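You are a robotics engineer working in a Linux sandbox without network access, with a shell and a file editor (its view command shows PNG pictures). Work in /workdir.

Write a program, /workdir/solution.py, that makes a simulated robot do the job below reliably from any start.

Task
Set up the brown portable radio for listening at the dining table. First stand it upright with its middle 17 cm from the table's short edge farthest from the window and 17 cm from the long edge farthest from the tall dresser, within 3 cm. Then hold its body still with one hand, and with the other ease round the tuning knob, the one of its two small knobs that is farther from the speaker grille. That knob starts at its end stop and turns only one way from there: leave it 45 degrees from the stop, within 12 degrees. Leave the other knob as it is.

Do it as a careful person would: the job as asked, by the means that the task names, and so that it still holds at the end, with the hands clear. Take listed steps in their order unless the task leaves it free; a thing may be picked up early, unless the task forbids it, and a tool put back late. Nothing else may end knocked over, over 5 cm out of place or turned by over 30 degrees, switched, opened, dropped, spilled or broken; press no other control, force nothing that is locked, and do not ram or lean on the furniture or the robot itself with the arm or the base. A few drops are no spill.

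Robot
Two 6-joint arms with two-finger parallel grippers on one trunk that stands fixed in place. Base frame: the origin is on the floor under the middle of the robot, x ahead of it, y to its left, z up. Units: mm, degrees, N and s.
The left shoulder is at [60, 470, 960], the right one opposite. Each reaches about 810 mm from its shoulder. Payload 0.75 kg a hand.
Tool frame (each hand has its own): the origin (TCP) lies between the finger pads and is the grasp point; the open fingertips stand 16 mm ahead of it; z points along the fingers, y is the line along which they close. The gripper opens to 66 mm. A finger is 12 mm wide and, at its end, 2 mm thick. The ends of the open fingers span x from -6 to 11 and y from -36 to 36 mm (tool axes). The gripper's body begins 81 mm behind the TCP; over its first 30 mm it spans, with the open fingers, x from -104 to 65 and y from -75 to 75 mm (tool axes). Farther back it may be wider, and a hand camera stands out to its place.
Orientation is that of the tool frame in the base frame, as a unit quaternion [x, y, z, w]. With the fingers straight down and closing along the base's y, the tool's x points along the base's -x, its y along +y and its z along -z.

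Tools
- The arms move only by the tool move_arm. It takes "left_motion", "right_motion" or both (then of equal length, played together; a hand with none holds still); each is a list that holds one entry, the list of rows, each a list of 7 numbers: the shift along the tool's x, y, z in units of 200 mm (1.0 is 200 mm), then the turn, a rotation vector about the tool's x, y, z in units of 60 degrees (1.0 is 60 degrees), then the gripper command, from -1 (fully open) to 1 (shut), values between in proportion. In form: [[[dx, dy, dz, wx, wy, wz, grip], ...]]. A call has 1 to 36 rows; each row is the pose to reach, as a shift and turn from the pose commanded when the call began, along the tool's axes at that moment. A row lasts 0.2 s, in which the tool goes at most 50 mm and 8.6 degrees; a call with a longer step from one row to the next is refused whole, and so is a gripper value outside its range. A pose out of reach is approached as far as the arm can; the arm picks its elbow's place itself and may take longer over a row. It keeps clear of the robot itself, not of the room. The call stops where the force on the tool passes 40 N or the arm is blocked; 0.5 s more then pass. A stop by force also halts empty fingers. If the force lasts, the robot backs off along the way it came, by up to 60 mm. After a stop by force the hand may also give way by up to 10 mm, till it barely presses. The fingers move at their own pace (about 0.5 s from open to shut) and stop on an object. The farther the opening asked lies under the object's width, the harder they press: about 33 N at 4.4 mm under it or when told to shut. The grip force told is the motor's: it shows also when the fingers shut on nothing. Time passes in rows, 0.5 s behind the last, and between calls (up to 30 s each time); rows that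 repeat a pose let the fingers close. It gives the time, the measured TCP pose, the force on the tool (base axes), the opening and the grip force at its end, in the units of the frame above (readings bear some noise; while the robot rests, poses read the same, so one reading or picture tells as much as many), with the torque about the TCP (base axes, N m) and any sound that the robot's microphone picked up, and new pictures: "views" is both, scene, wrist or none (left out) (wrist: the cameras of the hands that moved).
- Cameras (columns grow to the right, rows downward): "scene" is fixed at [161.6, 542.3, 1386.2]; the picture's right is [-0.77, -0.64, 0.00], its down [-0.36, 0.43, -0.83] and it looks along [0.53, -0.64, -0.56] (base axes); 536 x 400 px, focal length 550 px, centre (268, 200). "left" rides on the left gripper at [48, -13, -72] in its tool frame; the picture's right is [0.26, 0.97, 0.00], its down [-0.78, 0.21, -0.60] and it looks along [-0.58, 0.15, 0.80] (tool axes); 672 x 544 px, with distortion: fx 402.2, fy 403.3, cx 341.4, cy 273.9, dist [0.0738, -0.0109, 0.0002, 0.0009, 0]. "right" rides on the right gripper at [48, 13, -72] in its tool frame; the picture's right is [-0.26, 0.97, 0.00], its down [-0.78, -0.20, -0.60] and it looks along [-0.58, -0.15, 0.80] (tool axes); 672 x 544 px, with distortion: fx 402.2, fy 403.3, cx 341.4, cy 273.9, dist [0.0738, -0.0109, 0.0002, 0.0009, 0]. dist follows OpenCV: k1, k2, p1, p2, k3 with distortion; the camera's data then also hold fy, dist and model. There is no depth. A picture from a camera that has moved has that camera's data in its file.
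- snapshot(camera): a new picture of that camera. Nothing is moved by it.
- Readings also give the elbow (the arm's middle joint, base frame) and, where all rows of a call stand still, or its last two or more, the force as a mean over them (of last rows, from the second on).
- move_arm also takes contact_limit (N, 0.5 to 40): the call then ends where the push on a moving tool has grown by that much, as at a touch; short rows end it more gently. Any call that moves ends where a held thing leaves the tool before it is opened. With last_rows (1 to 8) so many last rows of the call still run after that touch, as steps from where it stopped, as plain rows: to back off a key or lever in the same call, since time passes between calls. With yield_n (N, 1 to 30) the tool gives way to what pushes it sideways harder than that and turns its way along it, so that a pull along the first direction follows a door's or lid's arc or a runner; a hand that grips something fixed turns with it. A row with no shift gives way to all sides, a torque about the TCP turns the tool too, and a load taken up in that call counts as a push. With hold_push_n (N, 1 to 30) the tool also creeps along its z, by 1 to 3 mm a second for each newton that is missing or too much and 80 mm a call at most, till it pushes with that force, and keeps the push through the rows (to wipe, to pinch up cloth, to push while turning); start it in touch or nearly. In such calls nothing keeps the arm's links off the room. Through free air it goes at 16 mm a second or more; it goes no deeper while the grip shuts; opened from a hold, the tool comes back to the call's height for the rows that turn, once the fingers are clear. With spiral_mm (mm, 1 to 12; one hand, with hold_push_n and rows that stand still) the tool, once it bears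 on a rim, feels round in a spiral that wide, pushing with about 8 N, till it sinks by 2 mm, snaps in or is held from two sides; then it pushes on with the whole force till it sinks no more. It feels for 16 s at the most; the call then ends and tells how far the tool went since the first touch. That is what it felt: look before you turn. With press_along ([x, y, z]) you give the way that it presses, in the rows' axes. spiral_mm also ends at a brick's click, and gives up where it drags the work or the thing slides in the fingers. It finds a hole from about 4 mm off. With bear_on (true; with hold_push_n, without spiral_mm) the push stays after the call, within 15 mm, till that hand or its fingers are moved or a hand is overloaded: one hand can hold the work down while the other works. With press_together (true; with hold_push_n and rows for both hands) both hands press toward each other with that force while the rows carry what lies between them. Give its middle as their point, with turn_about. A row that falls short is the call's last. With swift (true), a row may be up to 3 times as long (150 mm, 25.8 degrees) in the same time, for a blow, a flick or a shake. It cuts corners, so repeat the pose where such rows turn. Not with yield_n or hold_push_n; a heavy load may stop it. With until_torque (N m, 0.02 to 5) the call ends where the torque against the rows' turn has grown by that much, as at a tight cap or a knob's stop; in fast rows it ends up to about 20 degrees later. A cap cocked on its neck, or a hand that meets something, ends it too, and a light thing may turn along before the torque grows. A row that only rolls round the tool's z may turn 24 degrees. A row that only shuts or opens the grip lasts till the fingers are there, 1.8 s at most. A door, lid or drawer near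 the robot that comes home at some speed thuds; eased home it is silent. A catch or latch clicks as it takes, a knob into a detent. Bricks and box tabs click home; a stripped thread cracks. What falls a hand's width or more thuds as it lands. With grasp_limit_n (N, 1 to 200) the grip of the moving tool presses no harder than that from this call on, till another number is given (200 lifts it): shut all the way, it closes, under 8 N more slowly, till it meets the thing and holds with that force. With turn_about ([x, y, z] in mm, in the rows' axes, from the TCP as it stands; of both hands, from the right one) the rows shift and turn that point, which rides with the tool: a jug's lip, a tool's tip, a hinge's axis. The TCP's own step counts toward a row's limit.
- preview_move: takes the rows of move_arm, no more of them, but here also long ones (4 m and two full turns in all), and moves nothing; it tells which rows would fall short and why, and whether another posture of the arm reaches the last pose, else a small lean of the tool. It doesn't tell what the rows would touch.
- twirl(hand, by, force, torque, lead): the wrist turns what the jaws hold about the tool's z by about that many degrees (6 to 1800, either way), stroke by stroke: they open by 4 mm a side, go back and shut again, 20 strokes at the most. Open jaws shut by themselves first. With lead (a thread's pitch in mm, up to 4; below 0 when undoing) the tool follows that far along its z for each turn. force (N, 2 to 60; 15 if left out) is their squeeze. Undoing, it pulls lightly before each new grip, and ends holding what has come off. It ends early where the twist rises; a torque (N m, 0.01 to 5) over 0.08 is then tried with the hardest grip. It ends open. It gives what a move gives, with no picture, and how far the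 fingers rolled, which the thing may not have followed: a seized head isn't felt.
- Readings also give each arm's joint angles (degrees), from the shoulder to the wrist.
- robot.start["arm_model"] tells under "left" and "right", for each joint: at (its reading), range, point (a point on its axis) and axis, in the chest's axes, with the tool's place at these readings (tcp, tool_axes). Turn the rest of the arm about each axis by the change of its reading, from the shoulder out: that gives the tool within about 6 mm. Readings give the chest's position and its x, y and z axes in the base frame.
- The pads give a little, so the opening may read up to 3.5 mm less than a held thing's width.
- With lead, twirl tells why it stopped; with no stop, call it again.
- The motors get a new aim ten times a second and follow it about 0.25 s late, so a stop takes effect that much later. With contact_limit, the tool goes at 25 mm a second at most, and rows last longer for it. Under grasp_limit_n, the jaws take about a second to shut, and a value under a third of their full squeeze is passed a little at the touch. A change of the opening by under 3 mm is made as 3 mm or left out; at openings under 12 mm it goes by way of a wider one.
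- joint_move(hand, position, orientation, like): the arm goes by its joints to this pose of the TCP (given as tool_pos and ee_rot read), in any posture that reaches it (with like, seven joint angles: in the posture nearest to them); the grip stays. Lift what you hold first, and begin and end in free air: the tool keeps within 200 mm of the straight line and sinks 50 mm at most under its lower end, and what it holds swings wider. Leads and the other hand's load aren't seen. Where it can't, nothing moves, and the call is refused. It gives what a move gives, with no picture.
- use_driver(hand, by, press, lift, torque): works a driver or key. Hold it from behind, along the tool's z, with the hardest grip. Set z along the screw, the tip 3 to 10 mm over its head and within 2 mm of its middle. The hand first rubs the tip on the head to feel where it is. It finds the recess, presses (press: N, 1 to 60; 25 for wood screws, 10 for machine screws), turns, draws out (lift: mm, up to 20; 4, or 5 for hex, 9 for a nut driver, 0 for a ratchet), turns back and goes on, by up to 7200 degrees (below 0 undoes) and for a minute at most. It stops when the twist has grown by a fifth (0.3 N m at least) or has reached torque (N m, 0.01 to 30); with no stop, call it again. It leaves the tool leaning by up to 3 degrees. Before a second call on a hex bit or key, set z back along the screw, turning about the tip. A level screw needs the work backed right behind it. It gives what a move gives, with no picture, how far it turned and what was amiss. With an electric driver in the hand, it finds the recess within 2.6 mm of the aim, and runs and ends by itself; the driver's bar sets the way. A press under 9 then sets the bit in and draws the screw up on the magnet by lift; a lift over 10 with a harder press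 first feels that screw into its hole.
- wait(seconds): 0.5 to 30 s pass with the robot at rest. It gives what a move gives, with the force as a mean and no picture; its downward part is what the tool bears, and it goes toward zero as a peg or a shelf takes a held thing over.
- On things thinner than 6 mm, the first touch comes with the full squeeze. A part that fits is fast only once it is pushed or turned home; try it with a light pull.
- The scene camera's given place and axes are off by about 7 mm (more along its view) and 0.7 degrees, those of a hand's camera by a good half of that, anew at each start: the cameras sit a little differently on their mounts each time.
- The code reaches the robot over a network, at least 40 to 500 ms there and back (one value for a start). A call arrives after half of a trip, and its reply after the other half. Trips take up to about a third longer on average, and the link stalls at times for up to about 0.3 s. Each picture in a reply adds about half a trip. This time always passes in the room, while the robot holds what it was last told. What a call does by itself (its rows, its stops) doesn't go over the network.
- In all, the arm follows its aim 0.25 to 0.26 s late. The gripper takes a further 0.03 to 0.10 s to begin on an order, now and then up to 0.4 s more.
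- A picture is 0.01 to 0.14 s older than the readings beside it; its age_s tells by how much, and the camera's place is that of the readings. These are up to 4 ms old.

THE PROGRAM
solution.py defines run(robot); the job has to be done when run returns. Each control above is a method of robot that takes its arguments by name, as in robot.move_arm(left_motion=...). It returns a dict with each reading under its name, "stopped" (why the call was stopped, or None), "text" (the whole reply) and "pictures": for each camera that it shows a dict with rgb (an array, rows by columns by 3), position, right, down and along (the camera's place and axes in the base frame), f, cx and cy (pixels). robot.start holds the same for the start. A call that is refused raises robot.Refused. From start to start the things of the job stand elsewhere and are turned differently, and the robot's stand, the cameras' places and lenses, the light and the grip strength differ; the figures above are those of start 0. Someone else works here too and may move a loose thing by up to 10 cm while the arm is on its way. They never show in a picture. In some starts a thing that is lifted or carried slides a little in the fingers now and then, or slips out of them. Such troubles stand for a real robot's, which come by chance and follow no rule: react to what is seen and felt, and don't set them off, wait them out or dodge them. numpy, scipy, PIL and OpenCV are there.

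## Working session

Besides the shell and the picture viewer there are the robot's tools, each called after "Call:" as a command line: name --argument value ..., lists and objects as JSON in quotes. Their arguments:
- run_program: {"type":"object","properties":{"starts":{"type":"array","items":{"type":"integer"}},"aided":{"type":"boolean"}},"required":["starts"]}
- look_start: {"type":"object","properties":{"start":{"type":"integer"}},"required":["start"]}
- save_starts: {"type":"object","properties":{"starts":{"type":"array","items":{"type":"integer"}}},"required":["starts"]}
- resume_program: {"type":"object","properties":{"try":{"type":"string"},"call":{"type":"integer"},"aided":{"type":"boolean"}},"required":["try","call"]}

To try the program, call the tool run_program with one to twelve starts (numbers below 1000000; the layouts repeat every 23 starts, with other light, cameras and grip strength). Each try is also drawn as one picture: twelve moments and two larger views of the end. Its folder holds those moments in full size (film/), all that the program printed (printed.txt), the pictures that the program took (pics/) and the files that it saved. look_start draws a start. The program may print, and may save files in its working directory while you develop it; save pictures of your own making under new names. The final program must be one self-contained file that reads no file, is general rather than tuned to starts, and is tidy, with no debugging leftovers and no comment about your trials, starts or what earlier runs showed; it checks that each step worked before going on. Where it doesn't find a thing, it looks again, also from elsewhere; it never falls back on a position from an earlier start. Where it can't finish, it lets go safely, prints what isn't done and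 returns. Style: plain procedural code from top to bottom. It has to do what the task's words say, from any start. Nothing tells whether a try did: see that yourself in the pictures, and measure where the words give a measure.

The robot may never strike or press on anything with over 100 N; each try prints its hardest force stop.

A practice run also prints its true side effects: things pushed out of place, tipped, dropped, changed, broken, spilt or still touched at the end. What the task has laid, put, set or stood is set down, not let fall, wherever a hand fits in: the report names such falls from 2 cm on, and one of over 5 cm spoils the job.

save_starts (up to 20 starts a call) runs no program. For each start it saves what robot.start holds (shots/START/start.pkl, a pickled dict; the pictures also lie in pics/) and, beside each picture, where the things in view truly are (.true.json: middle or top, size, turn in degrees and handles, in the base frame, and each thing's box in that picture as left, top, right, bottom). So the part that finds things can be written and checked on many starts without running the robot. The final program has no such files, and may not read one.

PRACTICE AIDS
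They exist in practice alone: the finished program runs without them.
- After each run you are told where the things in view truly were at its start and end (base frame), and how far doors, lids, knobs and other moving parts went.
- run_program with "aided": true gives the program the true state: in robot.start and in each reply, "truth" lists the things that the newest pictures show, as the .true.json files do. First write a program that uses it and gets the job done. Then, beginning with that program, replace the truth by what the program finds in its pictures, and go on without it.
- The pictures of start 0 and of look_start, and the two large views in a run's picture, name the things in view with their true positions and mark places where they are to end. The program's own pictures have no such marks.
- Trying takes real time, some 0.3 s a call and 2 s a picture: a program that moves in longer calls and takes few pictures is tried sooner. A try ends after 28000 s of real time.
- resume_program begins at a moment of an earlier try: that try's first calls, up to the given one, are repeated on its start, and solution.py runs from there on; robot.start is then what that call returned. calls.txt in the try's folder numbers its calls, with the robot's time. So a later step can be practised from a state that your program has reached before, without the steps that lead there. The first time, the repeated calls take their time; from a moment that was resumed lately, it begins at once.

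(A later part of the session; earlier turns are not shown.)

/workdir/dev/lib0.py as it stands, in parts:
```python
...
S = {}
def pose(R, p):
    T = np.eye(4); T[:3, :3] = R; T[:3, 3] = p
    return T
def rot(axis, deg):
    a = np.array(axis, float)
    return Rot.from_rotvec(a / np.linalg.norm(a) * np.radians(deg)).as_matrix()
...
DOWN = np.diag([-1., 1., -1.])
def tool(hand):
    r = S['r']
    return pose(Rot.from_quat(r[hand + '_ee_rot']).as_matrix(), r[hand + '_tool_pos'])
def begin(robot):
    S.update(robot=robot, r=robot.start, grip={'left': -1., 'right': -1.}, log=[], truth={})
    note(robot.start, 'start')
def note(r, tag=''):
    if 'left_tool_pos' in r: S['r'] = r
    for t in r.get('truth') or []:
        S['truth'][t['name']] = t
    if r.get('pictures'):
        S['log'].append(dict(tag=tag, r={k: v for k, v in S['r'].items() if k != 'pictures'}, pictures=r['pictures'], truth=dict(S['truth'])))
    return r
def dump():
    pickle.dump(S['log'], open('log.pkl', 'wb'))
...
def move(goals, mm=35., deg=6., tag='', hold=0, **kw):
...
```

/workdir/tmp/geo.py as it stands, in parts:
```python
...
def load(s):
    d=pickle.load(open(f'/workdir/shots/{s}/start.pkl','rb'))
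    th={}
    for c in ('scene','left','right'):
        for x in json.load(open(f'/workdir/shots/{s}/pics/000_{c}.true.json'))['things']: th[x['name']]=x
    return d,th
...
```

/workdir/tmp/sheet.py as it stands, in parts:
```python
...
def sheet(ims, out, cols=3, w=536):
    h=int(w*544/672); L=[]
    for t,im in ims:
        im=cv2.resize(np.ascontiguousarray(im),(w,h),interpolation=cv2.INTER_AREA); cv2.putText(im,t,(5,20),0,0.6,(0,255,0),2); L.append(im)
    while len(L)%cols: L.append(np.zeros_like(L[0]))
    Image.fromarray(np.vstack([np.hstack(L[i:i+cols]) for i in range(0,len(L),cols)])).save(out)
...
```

View /workdir/tmp/a.png

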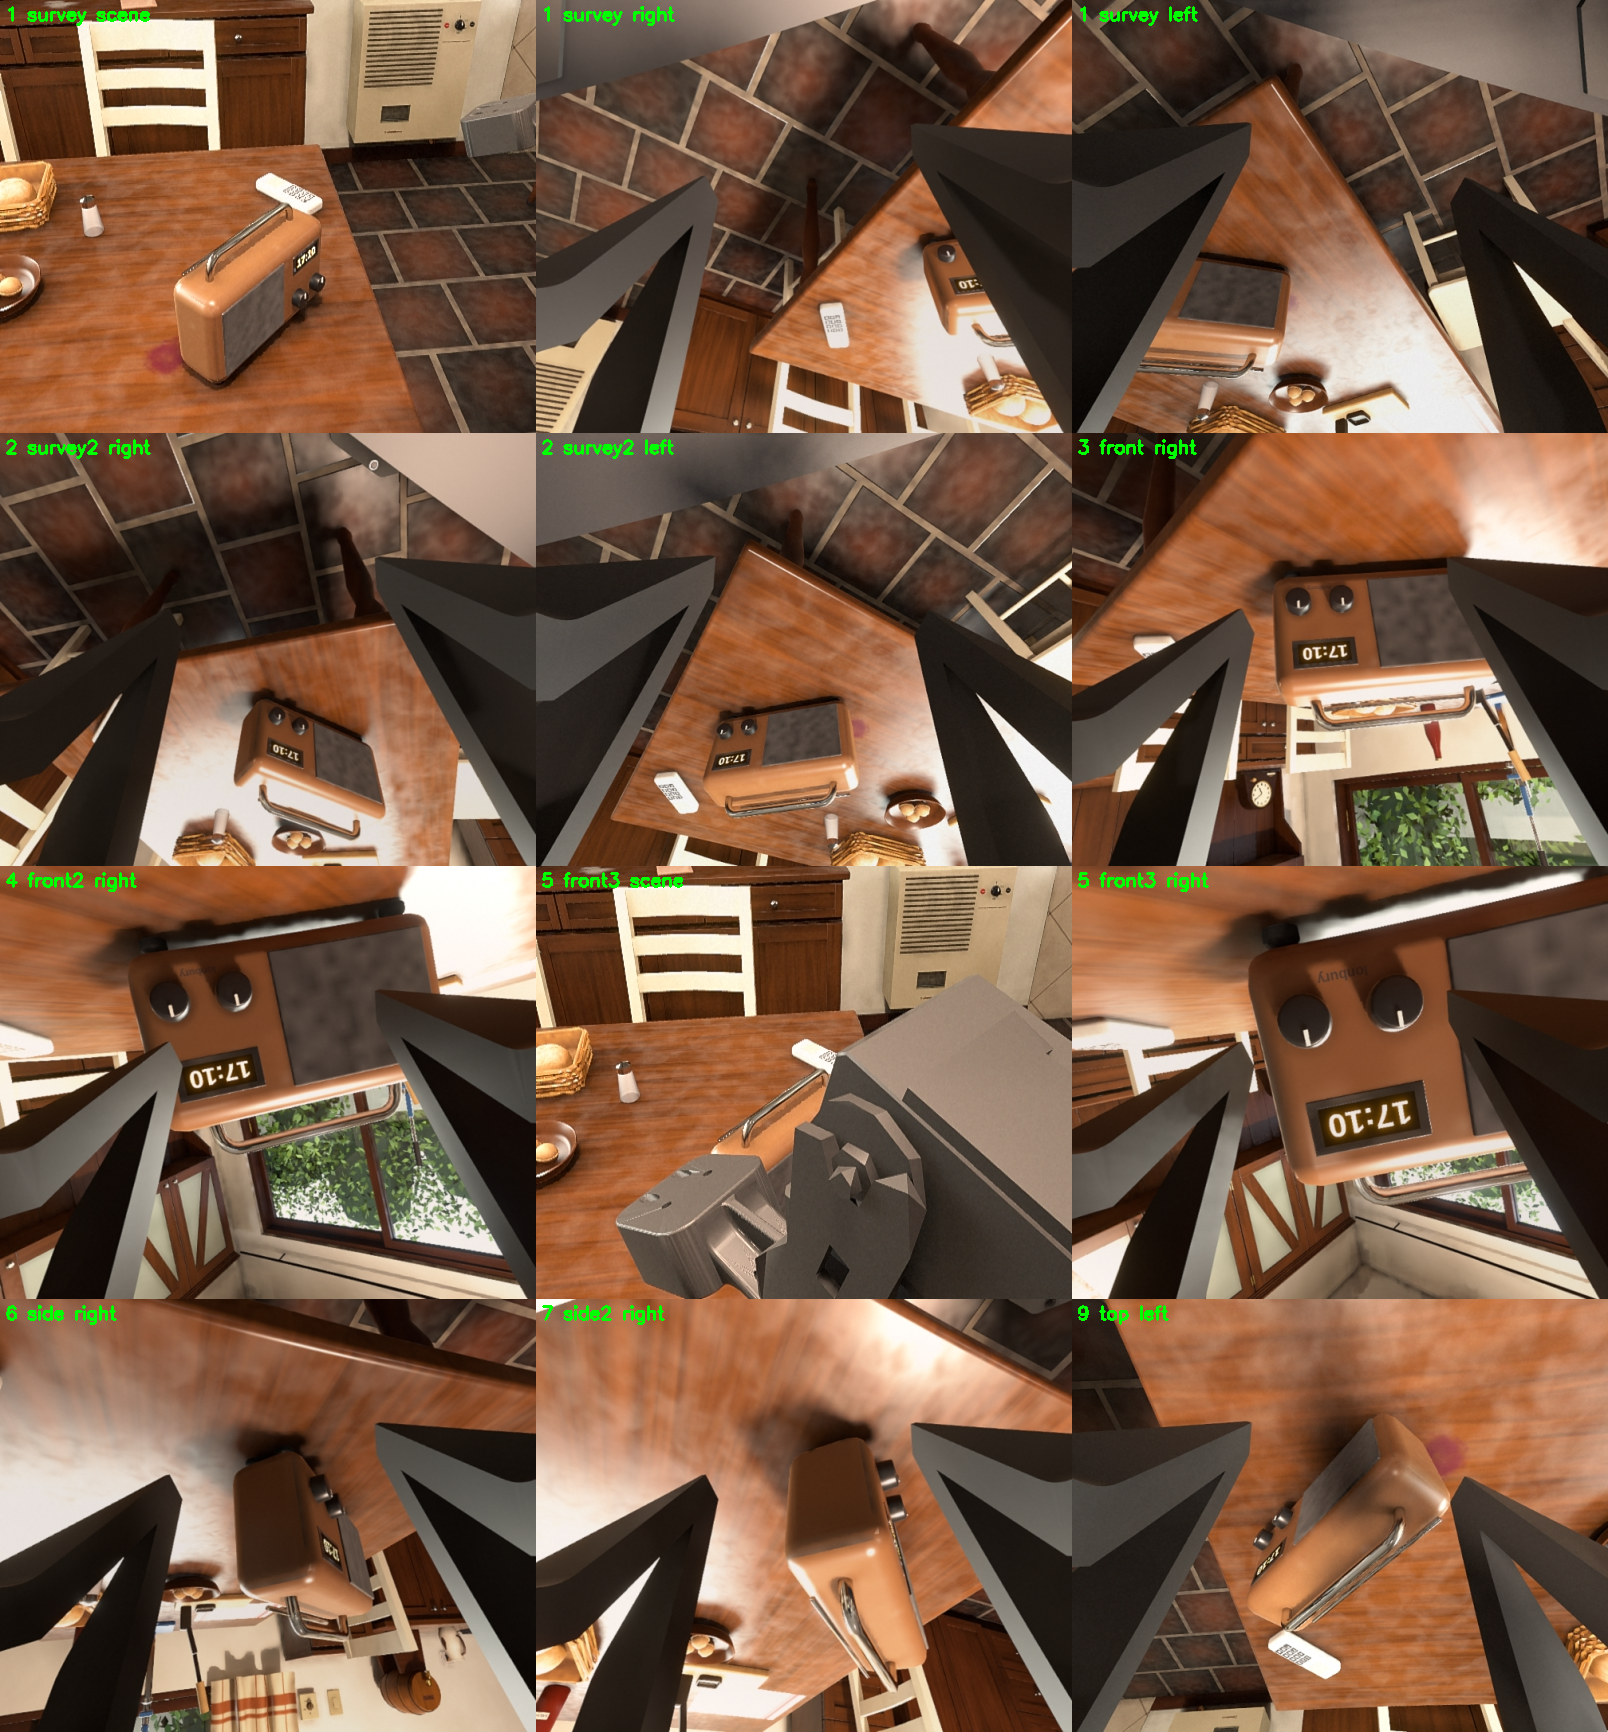

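```bash
cd /workdir; cat > tmp/zoom.py <<'E'
import sys, pickle, numpy as np, cv2
from PIL import Image
def zoom(im,x0,y0,x1,y1,k,grid=20,gamma=0.75):
    c=im[y0:y1,x0:x1]; c=(255*(c/255.)**gamma).astype(np.uint8)
    c=cv2.resize(c,None,fx=k,fy=k,interpolation=cv2.INTER_CUBIC)
    if grid:
        for x in range((x0//grid+1)*grid,x1,grid):
            u=int((x-x0+.5)*k); cv2.putText(c,str(x),(u-12,10),0,0.35,(0,255,0),1)
            for y in range((y0//grid+1)*grid,y1,grid):
                v=int((y-y0+.5)*k); cv2.drawMarker(c,(u,v),(0,255,255),0,4,1)
        for y in range((y0//grid+1)*grid,y1,grid): cv2.putText(c,str(y),(0,int((y-y0+.5)*k)+4),0,0.35,(0,255,0),1)
    return c
E
cd tmp; python3 - <<'E'
from zoom import *
log=pickle.load(open('../runs/003_start0/log.pkl','rb'))
a=zoom(log[4]['pictures']['right']['rgb'],140,20,590,380,3)
Image.fromarray(a).save('a.png')
a=zoom(log[7]['pictures']['right']['rgb'],290,150,500,510,3)
b=zoom(log[9]['pictures']['left']['rgb'],200,120,500,480,3)
Image.fromarray(np.hstack([a,b])).save('b.png')
E
```

```text
(no output)
```

View /workdir/tmp/a.png

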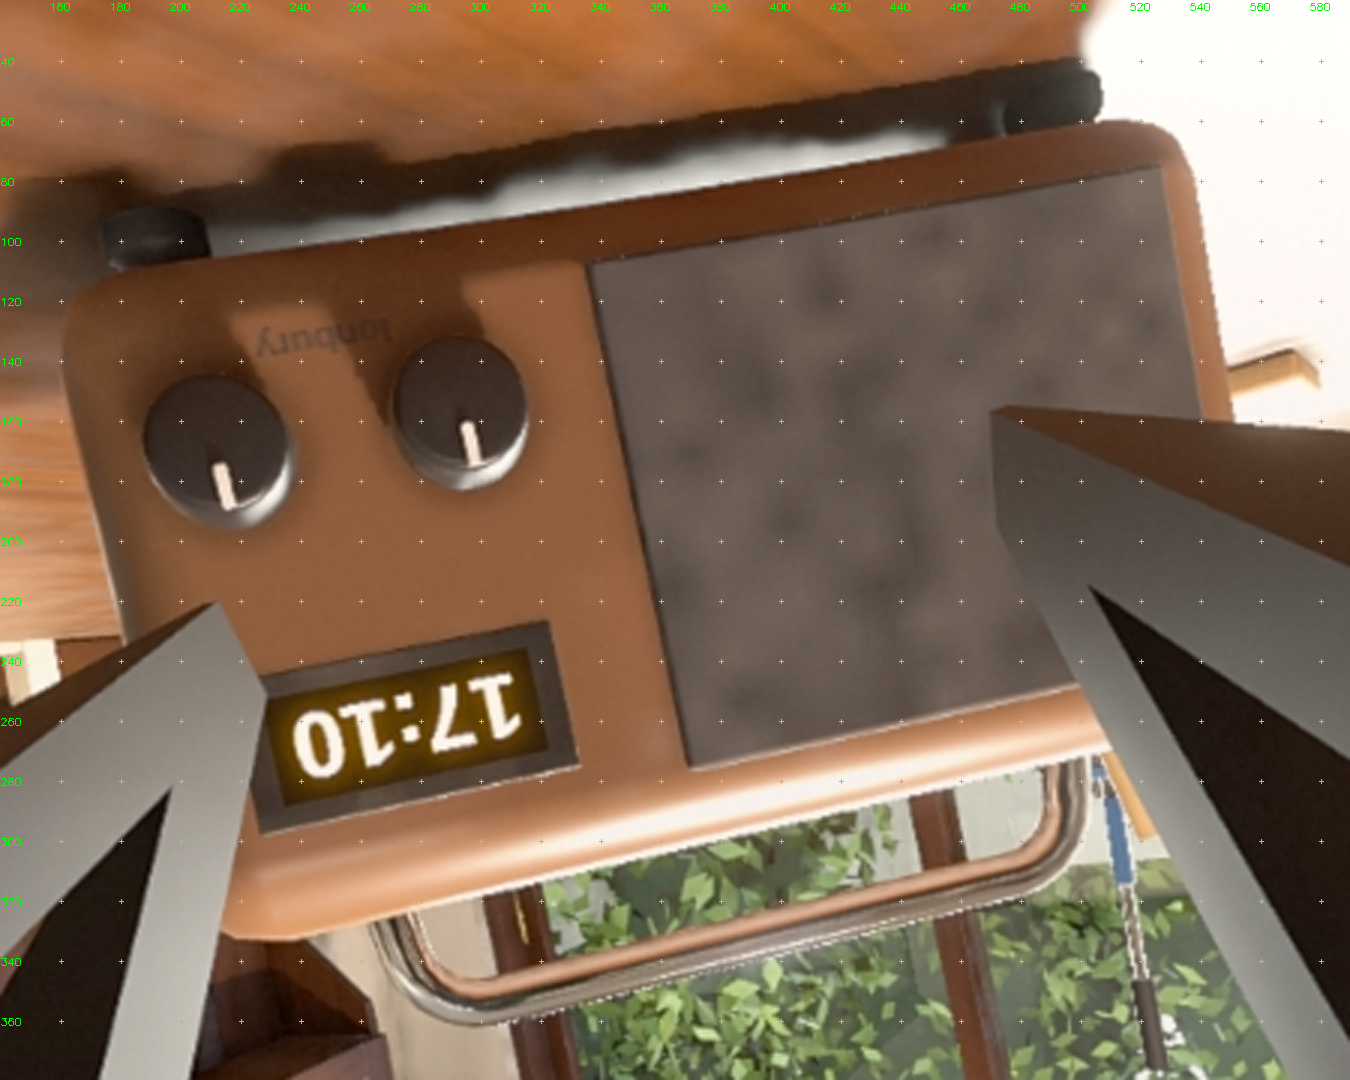

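View /workdir/tmp/b.png

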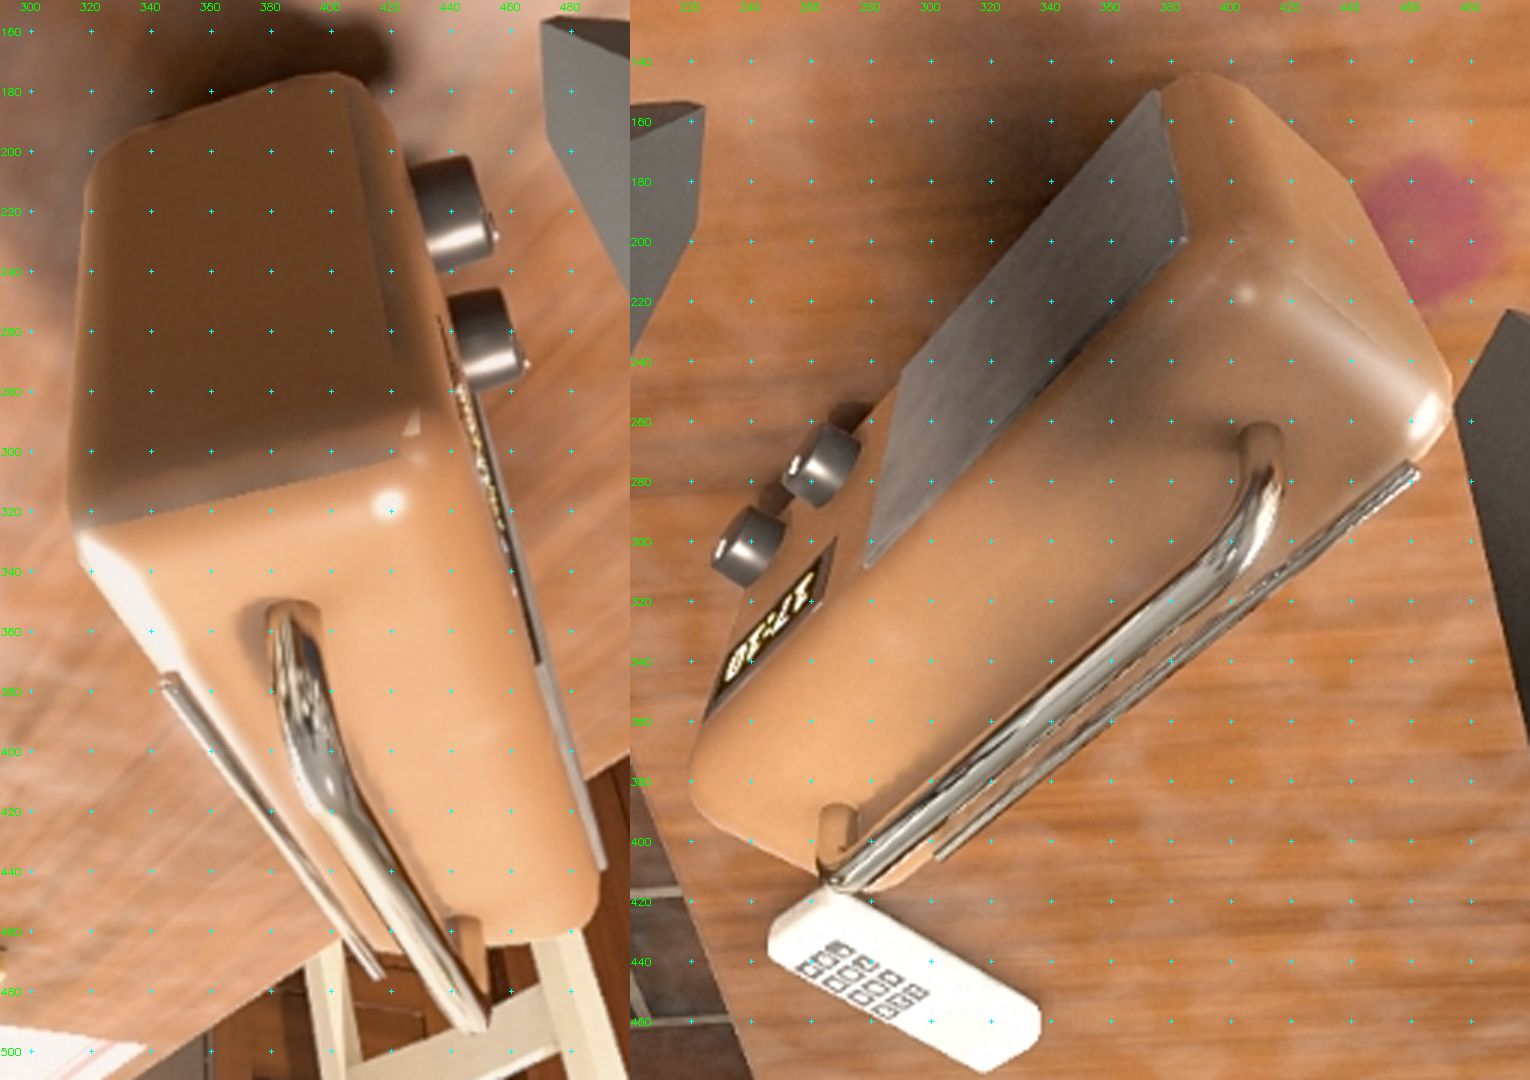

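```bash
cd /workdir/tmp; cat > fitm.py <<'E'
import pickle, numpy as np, cv2, sys
from scipy.spatial.transform import Rotation as Rot
from scipy.optimize import least_squares
from scipy.ndimage import map_coordinates
from PIL import Image
M=dict(hx=43,hy=130,z0=9,z1=159,r=16,gx=45,gy0=-18,gy1=112,gz0=28,gz1=140,dx=44,dy0=-108,dy1=-42,dz0=102,dz1=133,kx=61,kr=13.3,ky0=-98.8,ky1=-52,kz=56,hz=184,hr=7,hl=85,hb=18)
def line(a,b,n,m=0.08):
    a=np.array(a,float);b=np.array(b,float); s=np.linspace(m,1-m,n)[:,None]
    return a+s*(b-a), np.tile((b-a)/np.linalg.norm(b-a),(n,1))
def sil(C,D,r,eye,sg):
    v=eye-C; v=v-(v*D).sum(1)[:,None]*D; L=np.linalg.norm(v,axis=1)[:,None]; u=v/L; w=np.cross(D,u)
    c=np.clip(r/L,0,1); n=u*c+sg*w*np.sqrt(1-c*c)
    return C+r*n,n
def model(M,eye):
    P=[];D=[];O=[];K=[];V=[]
    def add(p,d,o,k,v): P.append(p);D.append(d);O.append(np.broadcast_to(o,p.shape));K.append(np.full(len(p),k));V.append(np.broadcast_to(v,len(p)))
    for x,y0,y1,z0,z1,n in ((-M['gx'],M['gy0'],M['gy1'],M['gz0'],M['gz1'],14),(-M['dx'],M['dy0'],M['dy1'],M['dz0'],M['dz1'],8)):
        for a,b,o in (((y0,z0),(y1,z0),(0,0,-1)),((y0,z1),(y1,z1),(0,0,1)),((y0,z0),(y0,z1),(0,-1,0)),((y1,z0),(y1,z1),(0,1,0))):
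            p,d=line((x,*a),(x,*b),n); e=eye-p
            xx=np.where(e@np.array(o)>0,-M['hx'],x)
            p[:,0]=xx
            add(p,d,np.array(o,float),0,-e[:,0]/np.linalg.norm(e,axis=1)>0.12)
    for ky in (M['ky0'],M['ky1']):
        a=np.arange(16)*np.pi/8; o=np.c_[0*a,np.cos(a),np.sin(a)]; d=np.c_[0*a,-np.sin(a),np.cos(a)]
        p=np.array([-M['kx'],ky,M['kz']])+M['kr']*o; e=eye-p; front=(e*o).sum(1)>0
        p[front,0]=-M['hx']-0.5
        add(p,d,o,1,-e[:,0]/np.linalg.norm(e,axis=1)>0.1)
        for sg in (1,-1):
            c,d=line((-M['hx']-2,ky,M['kz']),(-M['kx']+1,ky,M['kz']),3,0.2); p,n=sil(c,d,M['kr'],eye,sg); e=eye-p
            add(p,d,n,1,(np.abs(e[:,0])/np.linalg.norm(e,axis=1)<0.85)&(e[:,0]<0))
    r=M['r']; lo=np.array([-M['hx'],-M['hy'],M['z0']])+r; hi=np.array([M['hx'],M['hy'],M['z1']])-r
    for ax,n in ((0,5),(1,18),(2,10)):
        i,j=[k for k in range(3) if k!=ax]
        for si in (-1,1):
            for sj in (-1,1):
                a=lo.copy();b=hi.copy(); a[i]=b[i]=(hi if si>0 else lo)[i]; a[j]=b[j]=(hi if sj>0 else lo)[j]
                c,d=line(a,b,n,0.03)
                for sg in (1,-1):
                    p,nn=sil(c,d,r,eye,sg); add(p,d,nn,2,(nn[:,i]*si>=0)&(nn[:,j]*sj>=0))
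    segs=[line((0,-M['hl']+M['hb'],M['hz']),(0,M['hl']-M['hb'],M['hz']),14,0.02)]
    for s in (-1,1):
        a=np.radians([15,40,65,90]); c=np.c_[0*a,s*(M['hl']-M['hb']+M['hb']*np.sin(a)),M['hz']-M['hb']+M['hb']*np.cos(a)]; d=np.c_[0*a,s*np.cos(a),-np.sin(a)]
        segs.append((c,d))
    for c,d in segs:
        for sg in (1,-1):
            p,nn=sil(c,d,M['hr'],eye,sg); e=eye-p
            t=np.linspace(0,1,60)[None,:,None]*120; q=p[:,None]+t*(e/np.linalg.norm(e,axis=1)[:,None])[:,None]
            add(p,d,nn,3,(np.linalg.norm(q-np.clip(q,lo,hi),axis=2)>r).all(1))
    return [np.concatenate(x) for x in (P,D,O,K,V)]
def proj(p,R,eye,P):
    q=(P-eye)@R; x=q[:,0]/q[:,2];y=q[:,1]/q[:,2]
    if 'dist' in p:
        k1,k2,p1,p2,k3=p['dist'];r2=x*x+y*y;g=1+k1*r2+k2*r2*r2
        x,y=x*g+2*p1*x*y+p2*(r2+2*x*x),y*g+p1*(r2+2*y*y)+2*p2*x*y
    return np.c_[p['f']*x+p['cx']-.5,p.get('fy',p['f'])*y+p['cy']-.5]
def fingers(p):
    m=np.zeros(p['rgb'].shape[:2],np.uint8)
    if 'dist' in p:
        poly=[np.array([(0,345),(212,212),(237,250),(170,544),(0,544)]),np.array([(462,148),(672,160),(672,544),(630,544),(464,200)])]
        if p['cam']=='left': poly=[np.c_[690-q[:,0],q[:,1]] for q in poly]
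        cv2.fillPoly(m,poly,1); m=cv2.dilate(m,np.ones((15,15)))
    return m
def feat(p):
    f=cv2.GaussianBlur(p['rgb'].astype(np.float32),(0,0),0.7)
    return np.dstack([(f[...,0]-f[...,2])/(f.sum(2)+30)*3,np.log(f+20)])
def measure(p,R,eye,M,rng):
    P,D,O,K,V=model(M,eye); uv=proj(p,R,eye,P); t=proj(p,R,eye,P+D*.1)-uv; t/=np.linalg.norm(t,axis=1)[:,None]; n=np.c_[-t[:,1],t[:,0]]
    n*=np.sign(((proj(p,R,eye,P+O*.1)-uv)*n).sum(1))[:,None]
    H,W=p['mask'].shape; ok=V&(uv[:,0]>5)&(uv[:,0]<W-5)&(uv[:,1]>5)&(uv[:,1]<H-5)
    ok[ok]&=p['mask'][uv[ok,1].astype(int),uv[ok,0].astype(int)]==0
    s=np.arange(-rng-1,rng+1.01,.5)
    prof=0
    for a in (-1.5,0,1.5):
        q=(uv+a*t)[:,None]+s[None,:,None]*n[:,None]
        prof=prof+cv2.remap(p['F'],q[...,0].astype(np.float32),q[...,1].astype(np.float32),cv2.INTER_LINEAR,borderMode=cv2.BORDER_REPLICATE)/3
    g=prof[:,4:]-prof[:,:-4]; s=s[2:-2]
    sc=np.where((K<2)[:,None],g[...,0]+g[...,1],np.linalg.norm(g,axis=2))
    i=np.argmax(sc*np.exp(-.5*(s/rng)**2),1); i=np.clip(i,1,len(s)-2); ar=np.arange(len(i))
    a,b,c=sc[ar,i-1],sc[ar,i],sc[ar,i+1]; off=s[i]+.5*np.clip(.5*(a-c)/np.minimum(a-2*b+c,-1e-6),-1,1)
    ok&=b>0.08
    return ok,uv+off[:,None]*n,n,np.minimum(b/0.3,1)
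def draw(p,R,eye,M):
    im=cv2.resize(p['rgb'],None,fx=2,fy=2); P,D,O,K,V=model(M,eye)
    for u,v in proj(p,R,eye,P[V]): cv2.circle(im,(int(u*2+1),int(v*2+1)),2,(0,255,0),-1)
    uv=proj(p,R,eye,P[V])*2; x0,y0=np.clip(uv.min(0)-30,0,None).astype(int); x1,y1=(uv.max(0)+30).astype(int)
    return im[y0:y1,x0:x1]
if __name__=='__main__':
    log=pickle.load(open('../runs/003_start0/log.pkl','rb'))
    views=[]
    for i,c in ((4,'right'),(3,'right'),(5,'right'),(2,'left'),(2,'right'),(1,'scene'),(6,'right'),(7,'right'),(9,'left')):
        p=dict(log[i]['pictures'][c]); p['cam']=c; p['mask']=fingers(p); p['F']=feat(p)
        R0=np.array([p['right'],p['down'],p['along']]).T; R0=Rot.from_matrix(R0).as_matrix(); e0=np.array(p['position'])-[600,59,760]
        views.append([p,R0,e0,np.zeros(6)])
    def cam(v,x): return Rot.from_rotvec(x[:3]/57.3).as_matrix()@v[1], v[2]+x[3:]
    def fit(v,rng,M):
        R,e=cam(v,v[3]); ok,tg,n,w=measure(v[0],R,e,M,rng)
        def f(x):
            R,e=cam(v,x); P=model(M,e)[0]; return np.r_[(((proj(v[0],R,e,P)-tg)*n).sum(1)*w)[ok]/(rng/4),x[:3]/3,x[3:]/6]
        v[3]=least_squares(f,v[3],loss='cauchy',max_nfev=6).x
        R,e=cam(v,v[3]); ok,tg,n,w=measure(v[0],R,e,M,3); P=model(M,e)[0]
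        return (w*np.exp(-((proj(v[0],R,e,P)-tg)*n).sum(1)**2/4))[ok].sum()
    rs=np.random.RandomState(0)
    for v in views:
        best=(-1,0)
        for k in range(10):
            v[3]=np.r_[rs.randn(3)*2*(k>0),0,0,0]
            for rng in (24,16,10,6,4): s=fit(v,rng,M)
            if s>best[0]: best=(s,v[3].copy())
        v[3]=best[1]; print(best[0],v[3].round(1))
    free=[k for k in M if k not in ('hx','hy','ky0','kz')]
    for rng in (10,8,6,5,4,3,2,2):
        ms=[measure(v[0],*cam(v,v[3]),M,rng) for v in views]
        def f(x):
            m=dict(M); m.update(zip(free,x)); out=[(x[:len(free)]-[M[k] for k in free])/5]
            for j,(v,(ok,tg,n,w)) in enumerate(zip(views,ms)):
                y=x[len(free)+6*j:][:6]; R,e=cam(v,y); P=model(m,e)[0]
                out+=[(((proj(v[0],R,e,P)-tg)*n).sum(1)*w)[ok]/(rng/4),y[:3]/3,y[3:]/8]
            return np.concatenate(out)
        x=least_squares(f,np.r_[[M[k] for k in free],np.concatenate([v[3] for v in views])],loss='cauchy',max_nfev=4).x
        M.update(zip(free,x))
        for j,v in enumerate(views): v[3]=x[len(free)+6*j:][:6]
    print({k:round(float(v),1) for k,v in M.items()})
    for v in views: print(v[3].round(1))
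    from sheet import sheet
    sheet([('',draw(v[0],*cam(v,v[3]),M)) for v in views],'a.png')
    pickle.dump((M,[cam(v,v[3]) for v in views]),open('M.pkl','wb'))
E
time python3 fitm.py
```

```text
113.76674200120166 [ -1.1   1.9  -0.  -19.4  18.5  20.9]
148.65550734929707 [-1.9  1.2 -0.9 -1.5 17.9 27.5]
42.10440579553779 [ -0.    6.8   6.  -11.7 -21.2  30.2]
193.61914641301078 [ 1.1  1.1  1.3 -3.4 -5.2 22.3]
190.28467658621443 [-3.  -1.9 -1.1 -7.   7.6 22.9]
167.7390691443111 [ 0.4  0.2  0.3  1.3 -0.1 22.3]
158.69190290945306 [-5.2 -0.2  0.7 -4.6 -1.1 14.6]
84.5878396154513 [-3.4 -2.2 -0.4 -2.7 -4.5 12. ]
166.28006986954475 [ 1.3  1.   1.3 -4.8 -5.5  2.1]
{'hx': 43.0, 'hy': 130.0, 'z0': 9.4, 'z1': 155.5, 'r': 19.5, 'gx': 44.1, 'gy0': -19.0, 'gy1': 112.3, 'gz0': 27.8, 'gz1': 136.4, 'dx': 42.7, 'dy0': -108.8, 'dy1': -42.4, 'dz0': 98.9, 'dz1': 130.2, 'kx': 55.9, 'kr': 13.1, 'ky0': -98.8, 'ky1': -51.9, 'kz': 56.0, 'hz': 186.6, 'hr': 4.0, 'hl': 89.0, 'hb': 20.0}
[ -0.8  -1.1   2.  -14.2   9.1   4.3]
[ -1.3  -3.    0.9 -10.2   5.9   2.2]
[  0.2   3.1   8.5  -5.1 -29.   15.2]
[ 0.4 -0.   0.6  2.7 -1.2  1. ]
[-2.3 -3.4 -0.4 -7.3  1.6  4.6]
[-0.3 -1.2 -0.2 -1.8  4.4 -1.2]
[-3.3 -0.7  1.  -2.8 -1.7  1. ]
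[-2.  -1.7 -0.2  1.4 -3.1 -1.6]
[ 1.3  0.5  1.2 -6.  -6.1 -0.8]
real	1m56.972s
user	1m58.369s
sys	0m0.322s
```

View /workdir/tmp/a.png

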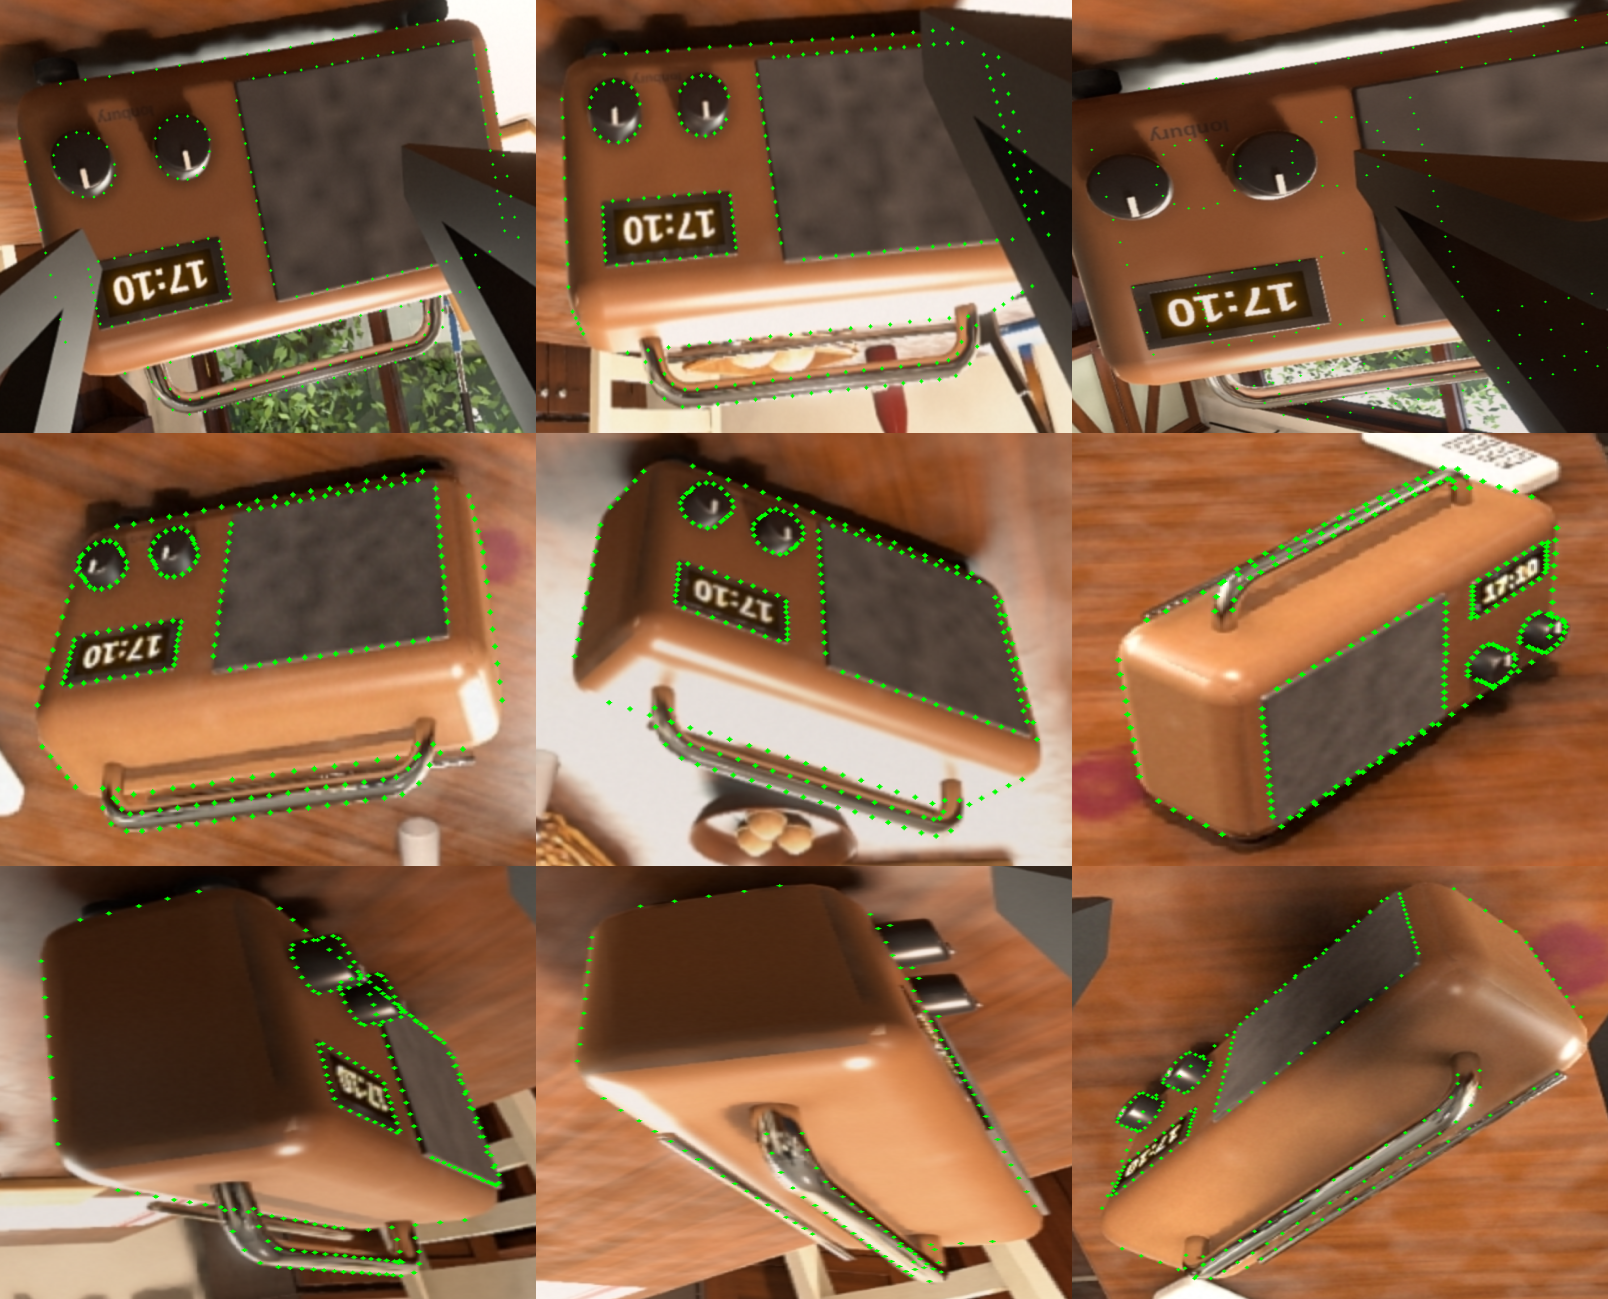

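```bash
cd /workdir/tmp; python3 - <<'E'
s=open('fitm.py').read()
s=s.replace("M=dict(hx=43,hy=130,z0=9,z1=159,r=16,gx=45,gy0=-18,gy1=112,gz0=28,gz1=140,dx=44,dy0=-108,dy1=-42,dz0=102,dz1=133,kx=61,kr=13.3,ky0=-98.8,ky1=-52,kz=56,hz=184,hr=7,hl=85,hb=18)",
"M=dict(hx=43,hy=130,z0=10,z1=155,r=18,gx=45,gy0=-19,gy1=112,gz0=28,gz1=136,dx=44,dy0=-109,dy1=-42.5,dz0=99,dz1=130,kx=60,kr=13.,ky0=-98.8,ky1=-52,kz=56,hz=184,hr=6.5,hl=89,hb=20)")
s=s.replace("np.linspace(0,1,60)","np.linspace(0,1,12)")
s=s.replace("g[...,0]+g[...,1]","1.5*g[...,0]+0.25*g[...,1]")
s=s.replace("""        def f(x):
            R,e=cam(v,x); P=model(M,e)[0]; return""","""        P=model(M,e)[0]
        def f(x):
            R,e=cam(v,x); return""")
s=s.replace("v[3]=np.r_[rs.randn(3)*2*(k>0),0,0,0]","v[3]=np.r_[rs.randn(3)*1.5*(k>0),0,0,0]+(np.array([-1,-1.5,1.5,-12,8,3]) if v is views[2] or v is views[0] else 0)")
s=s.replace("not in ('hx','hy','ky0','kz')","not in ('hy','ky0','kz')")
s=s.replace("for rng in (10,8,6,5,4,3,2,2):","for rng in (6,5,4,4,3,3,2,2):")
open('fitm.py','w').write(s)
E
time python3 fitm.py
```

```text
151.88666245178916 [ -0.8  -1.8   2.5 -13.8   6.6   0.4]
152.92918732598446 [ -1.6  -4.1   0.7 -13.4   7.   -5.4]
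108.84100732081167 [ -1.1  -1.7   2.6 -14.6  10.    0.2]
190.67047642367464 [ 0.9 -1.   1.3 -8.6 -9.  -4.6]
187.50915218107758 [ -2.   -4.2   0.  -10.4  -4.4  -3.2]
175.88470089132898 [-0.5 -1.7 -0.5 -5.7  9.6 -3.8]
160.52403486559854 [-3.5 -1.6  1.4 -2.8 -3.2  0.3]
85.69691969937548 [-2.5 -2.1 -0.4 -2.1 -4.7  3.1]
159.04931160717018 [ -0.    0.2   0.5  -5.3   1.1 -10.2]
{'hx': 43.5, 'hy': 130.0, 'z0': 10.6, 'z1': 155.4, 'r': 17.3, 'gx': 44.4, 'gy0': -18.3, 'gy1': 114.1, 'gz0': 27.7, 'gz1': 138.2, 'dx': 41.6, 'dy0': -109.0, 'dy1': -42.6, 'dz0': 99.3, 'dz1': 132.0, 'kx': 55.3, 'kr': 13.1, 'ky0': -98.8, 'ky1': -51.6, 'kz': 56.0, 'hz': 186.9, 'hr': 4.1, 'hl': 88.7, 'hb': 21.3}
[ -0.9  -1.1   2.6 -14.3   6.5   4.9]
[ -1.4  -3.    1.1 -11.6   4.8   2.4]
[ -1.1  -2.4   3.4 -15.    7.8  -1.7]
[ 0.5 -0.3  0.7 -3.4 -0.7  1.9]
[-2.  -3.7  0.  -9.8 -5.6  2.7]
[-0.5 -1.8 -0.8 -3.6 12.1 -3.9]
[-3.6 -1.2  1.1 -3.5 -3.7  2.5]
[ -0.7  -2.3   0.6   1.6 -12.5  -3.6]
[ 0.6  0.5  1.1 -6.4 -0.5 -3. ]
real	1m2.755s
user	1m5.075s
sys	0m0.198s
```

View /workdir/tmp/a.png

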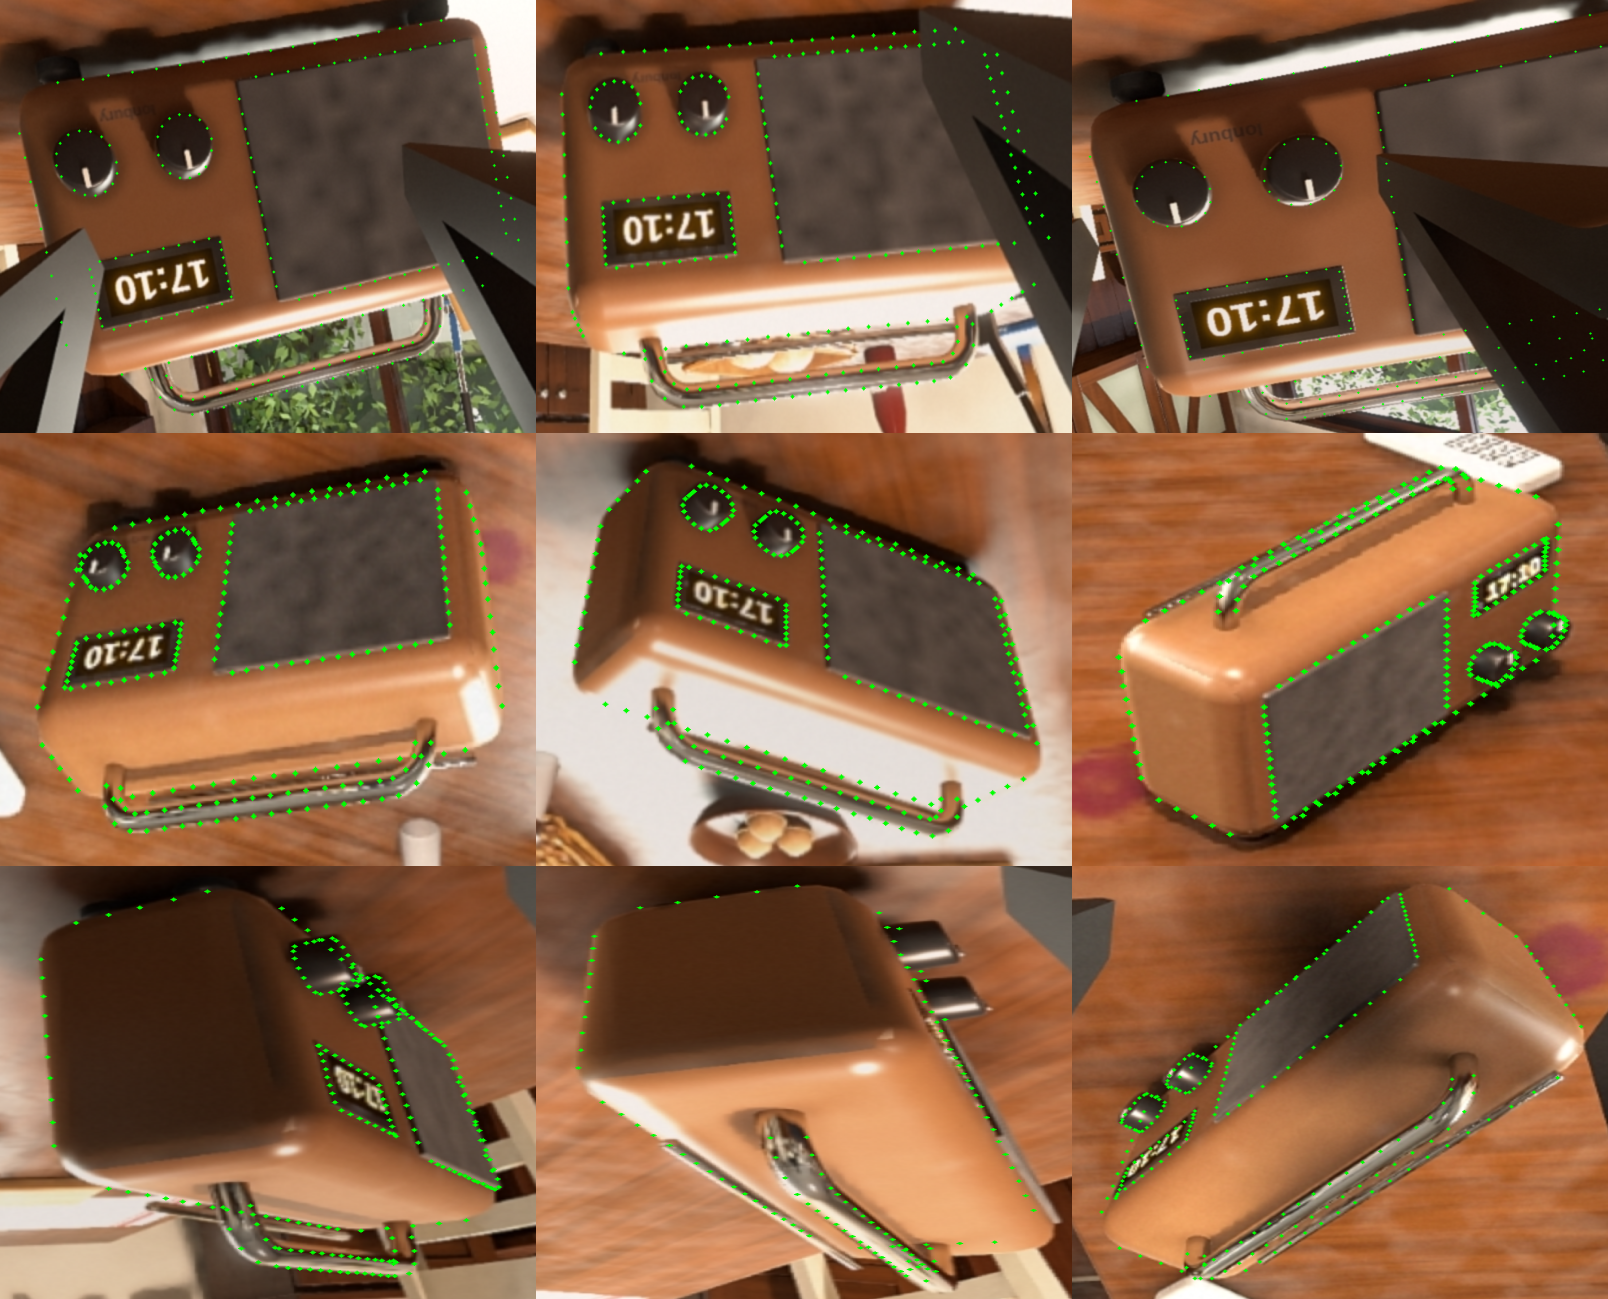

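```bash
cd /workdir; cat > dev/e2.py <<'E'
def grip(hands, mm, **kw):
    g = float(np.clip(1 - mm / 33., -1, 1))
    for h in hands: S['grip'][h] = g
    return note(S['robot'].move_arm(**{h + '_motion': [[[0, 0, 0, 0, 0, 0, g]] * 3] for h in hands}, **kw), 'gap%d' % mm)
def grasp_R(h, t, sg):
    h, t = np.radians([h, t]); z = np.array([np.sin(t) * np.cos(h), np.sin(t) * np.sin(h), -np.cos(t)])
    y = np.cross(Y, z) * -sg; y /= np.linalg.norm(y)
    return np.c_[np.cross(y, z), y, z]
def run(robot):
    begin(robot)
    c = np.array(S['truth']['radio']['centre']) - [0, 0, 96]
    up = {h: pose(tool(h)[:3, :3], [tool(h)[0, 3] - 60, tool(h)[1, 3], 1100]) for h in ('left', 'right')}
    move(up, tag='up')
    sv = {}
    for h, sg in (('left', 1), ('right', -1)):
        p = np.array([170, 220 * sg, 1120]); d = c - p
        sv[h] = pose(rot(Z, np.degrees(np.arctan2(d[1], d[0])) - 12 * sg) @ DOWN, p)
    move(sv, tag='survey', views='both')
    R = grasp_R(-60, 45, 1); hc = c + [0, 0, 184]
    print(R)
    move({'left': pose(rot(Z, 25) @ grasp_R(-70, 25, 1), hc + [-150, 130, 90])}, tag='pre0', views='wrist')
    move({'left': pose(R, hc + [-110, 100, 70])}, tag='pre1', views='wrist')
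    move({'left': pose(R, hc - 110 * R[:, 2])}, tag='pre2', views='wrist')
    move({'left': pose(R, hc - 60 * R[:, 2])}, tag='pre3', views='both')
    move({'left': pose(R, hc - 150 * R[:, 2] + [0, 0, 30])}, tag='back')
    k = c + [-52, -99, 56]
    R = rot(Z, 10) @ rot(Y, -55) @ DOWN
    move({'right': pose(rot(Z, 15) @ rot(Y, -30) @ DOWN, k + [-170, -40, 150])}, tag='k0', views='wrist')
    move({'right': pose(R, k - 130 * R[:, 2])}, tag='k1', views='wrist')
    R = rot(X, -22) @ rot(Y, -62) @ DOWN
    move({'right': pose(R, k - 80 * R[:, 2])}, tag='k2', views='wrist')
    move({'right': pose(R, k - 50 * R[:, 2])}, tag='k3', views='both')
    R = rot(X, 22) @ rot(Y, -62) @ DOWN
    move({'right': pose(R, k - 70 * R[:, 2])}, tag='k4', views='wrist')
    move({'right': pose(rot(Z, 15) @ rot(Y, -30) @ DOWN, k + [-170, -40, 150])}, tag='k0')
    move({'right': pose(rot(Z, 30) @ DOWN, [400, -150, 1020]), 'left': pose(rot(Z, -30) @ DOWN, [420, 200, 1030])}, tag='f', views='wrist')
    for mm in (44, 22, 0):
        grip(['left', 'right'], mm, views='wrist')
    dump()
E
cat dev/lib0.py dev/e2.py > solution.py
```

```text
(no output)
```

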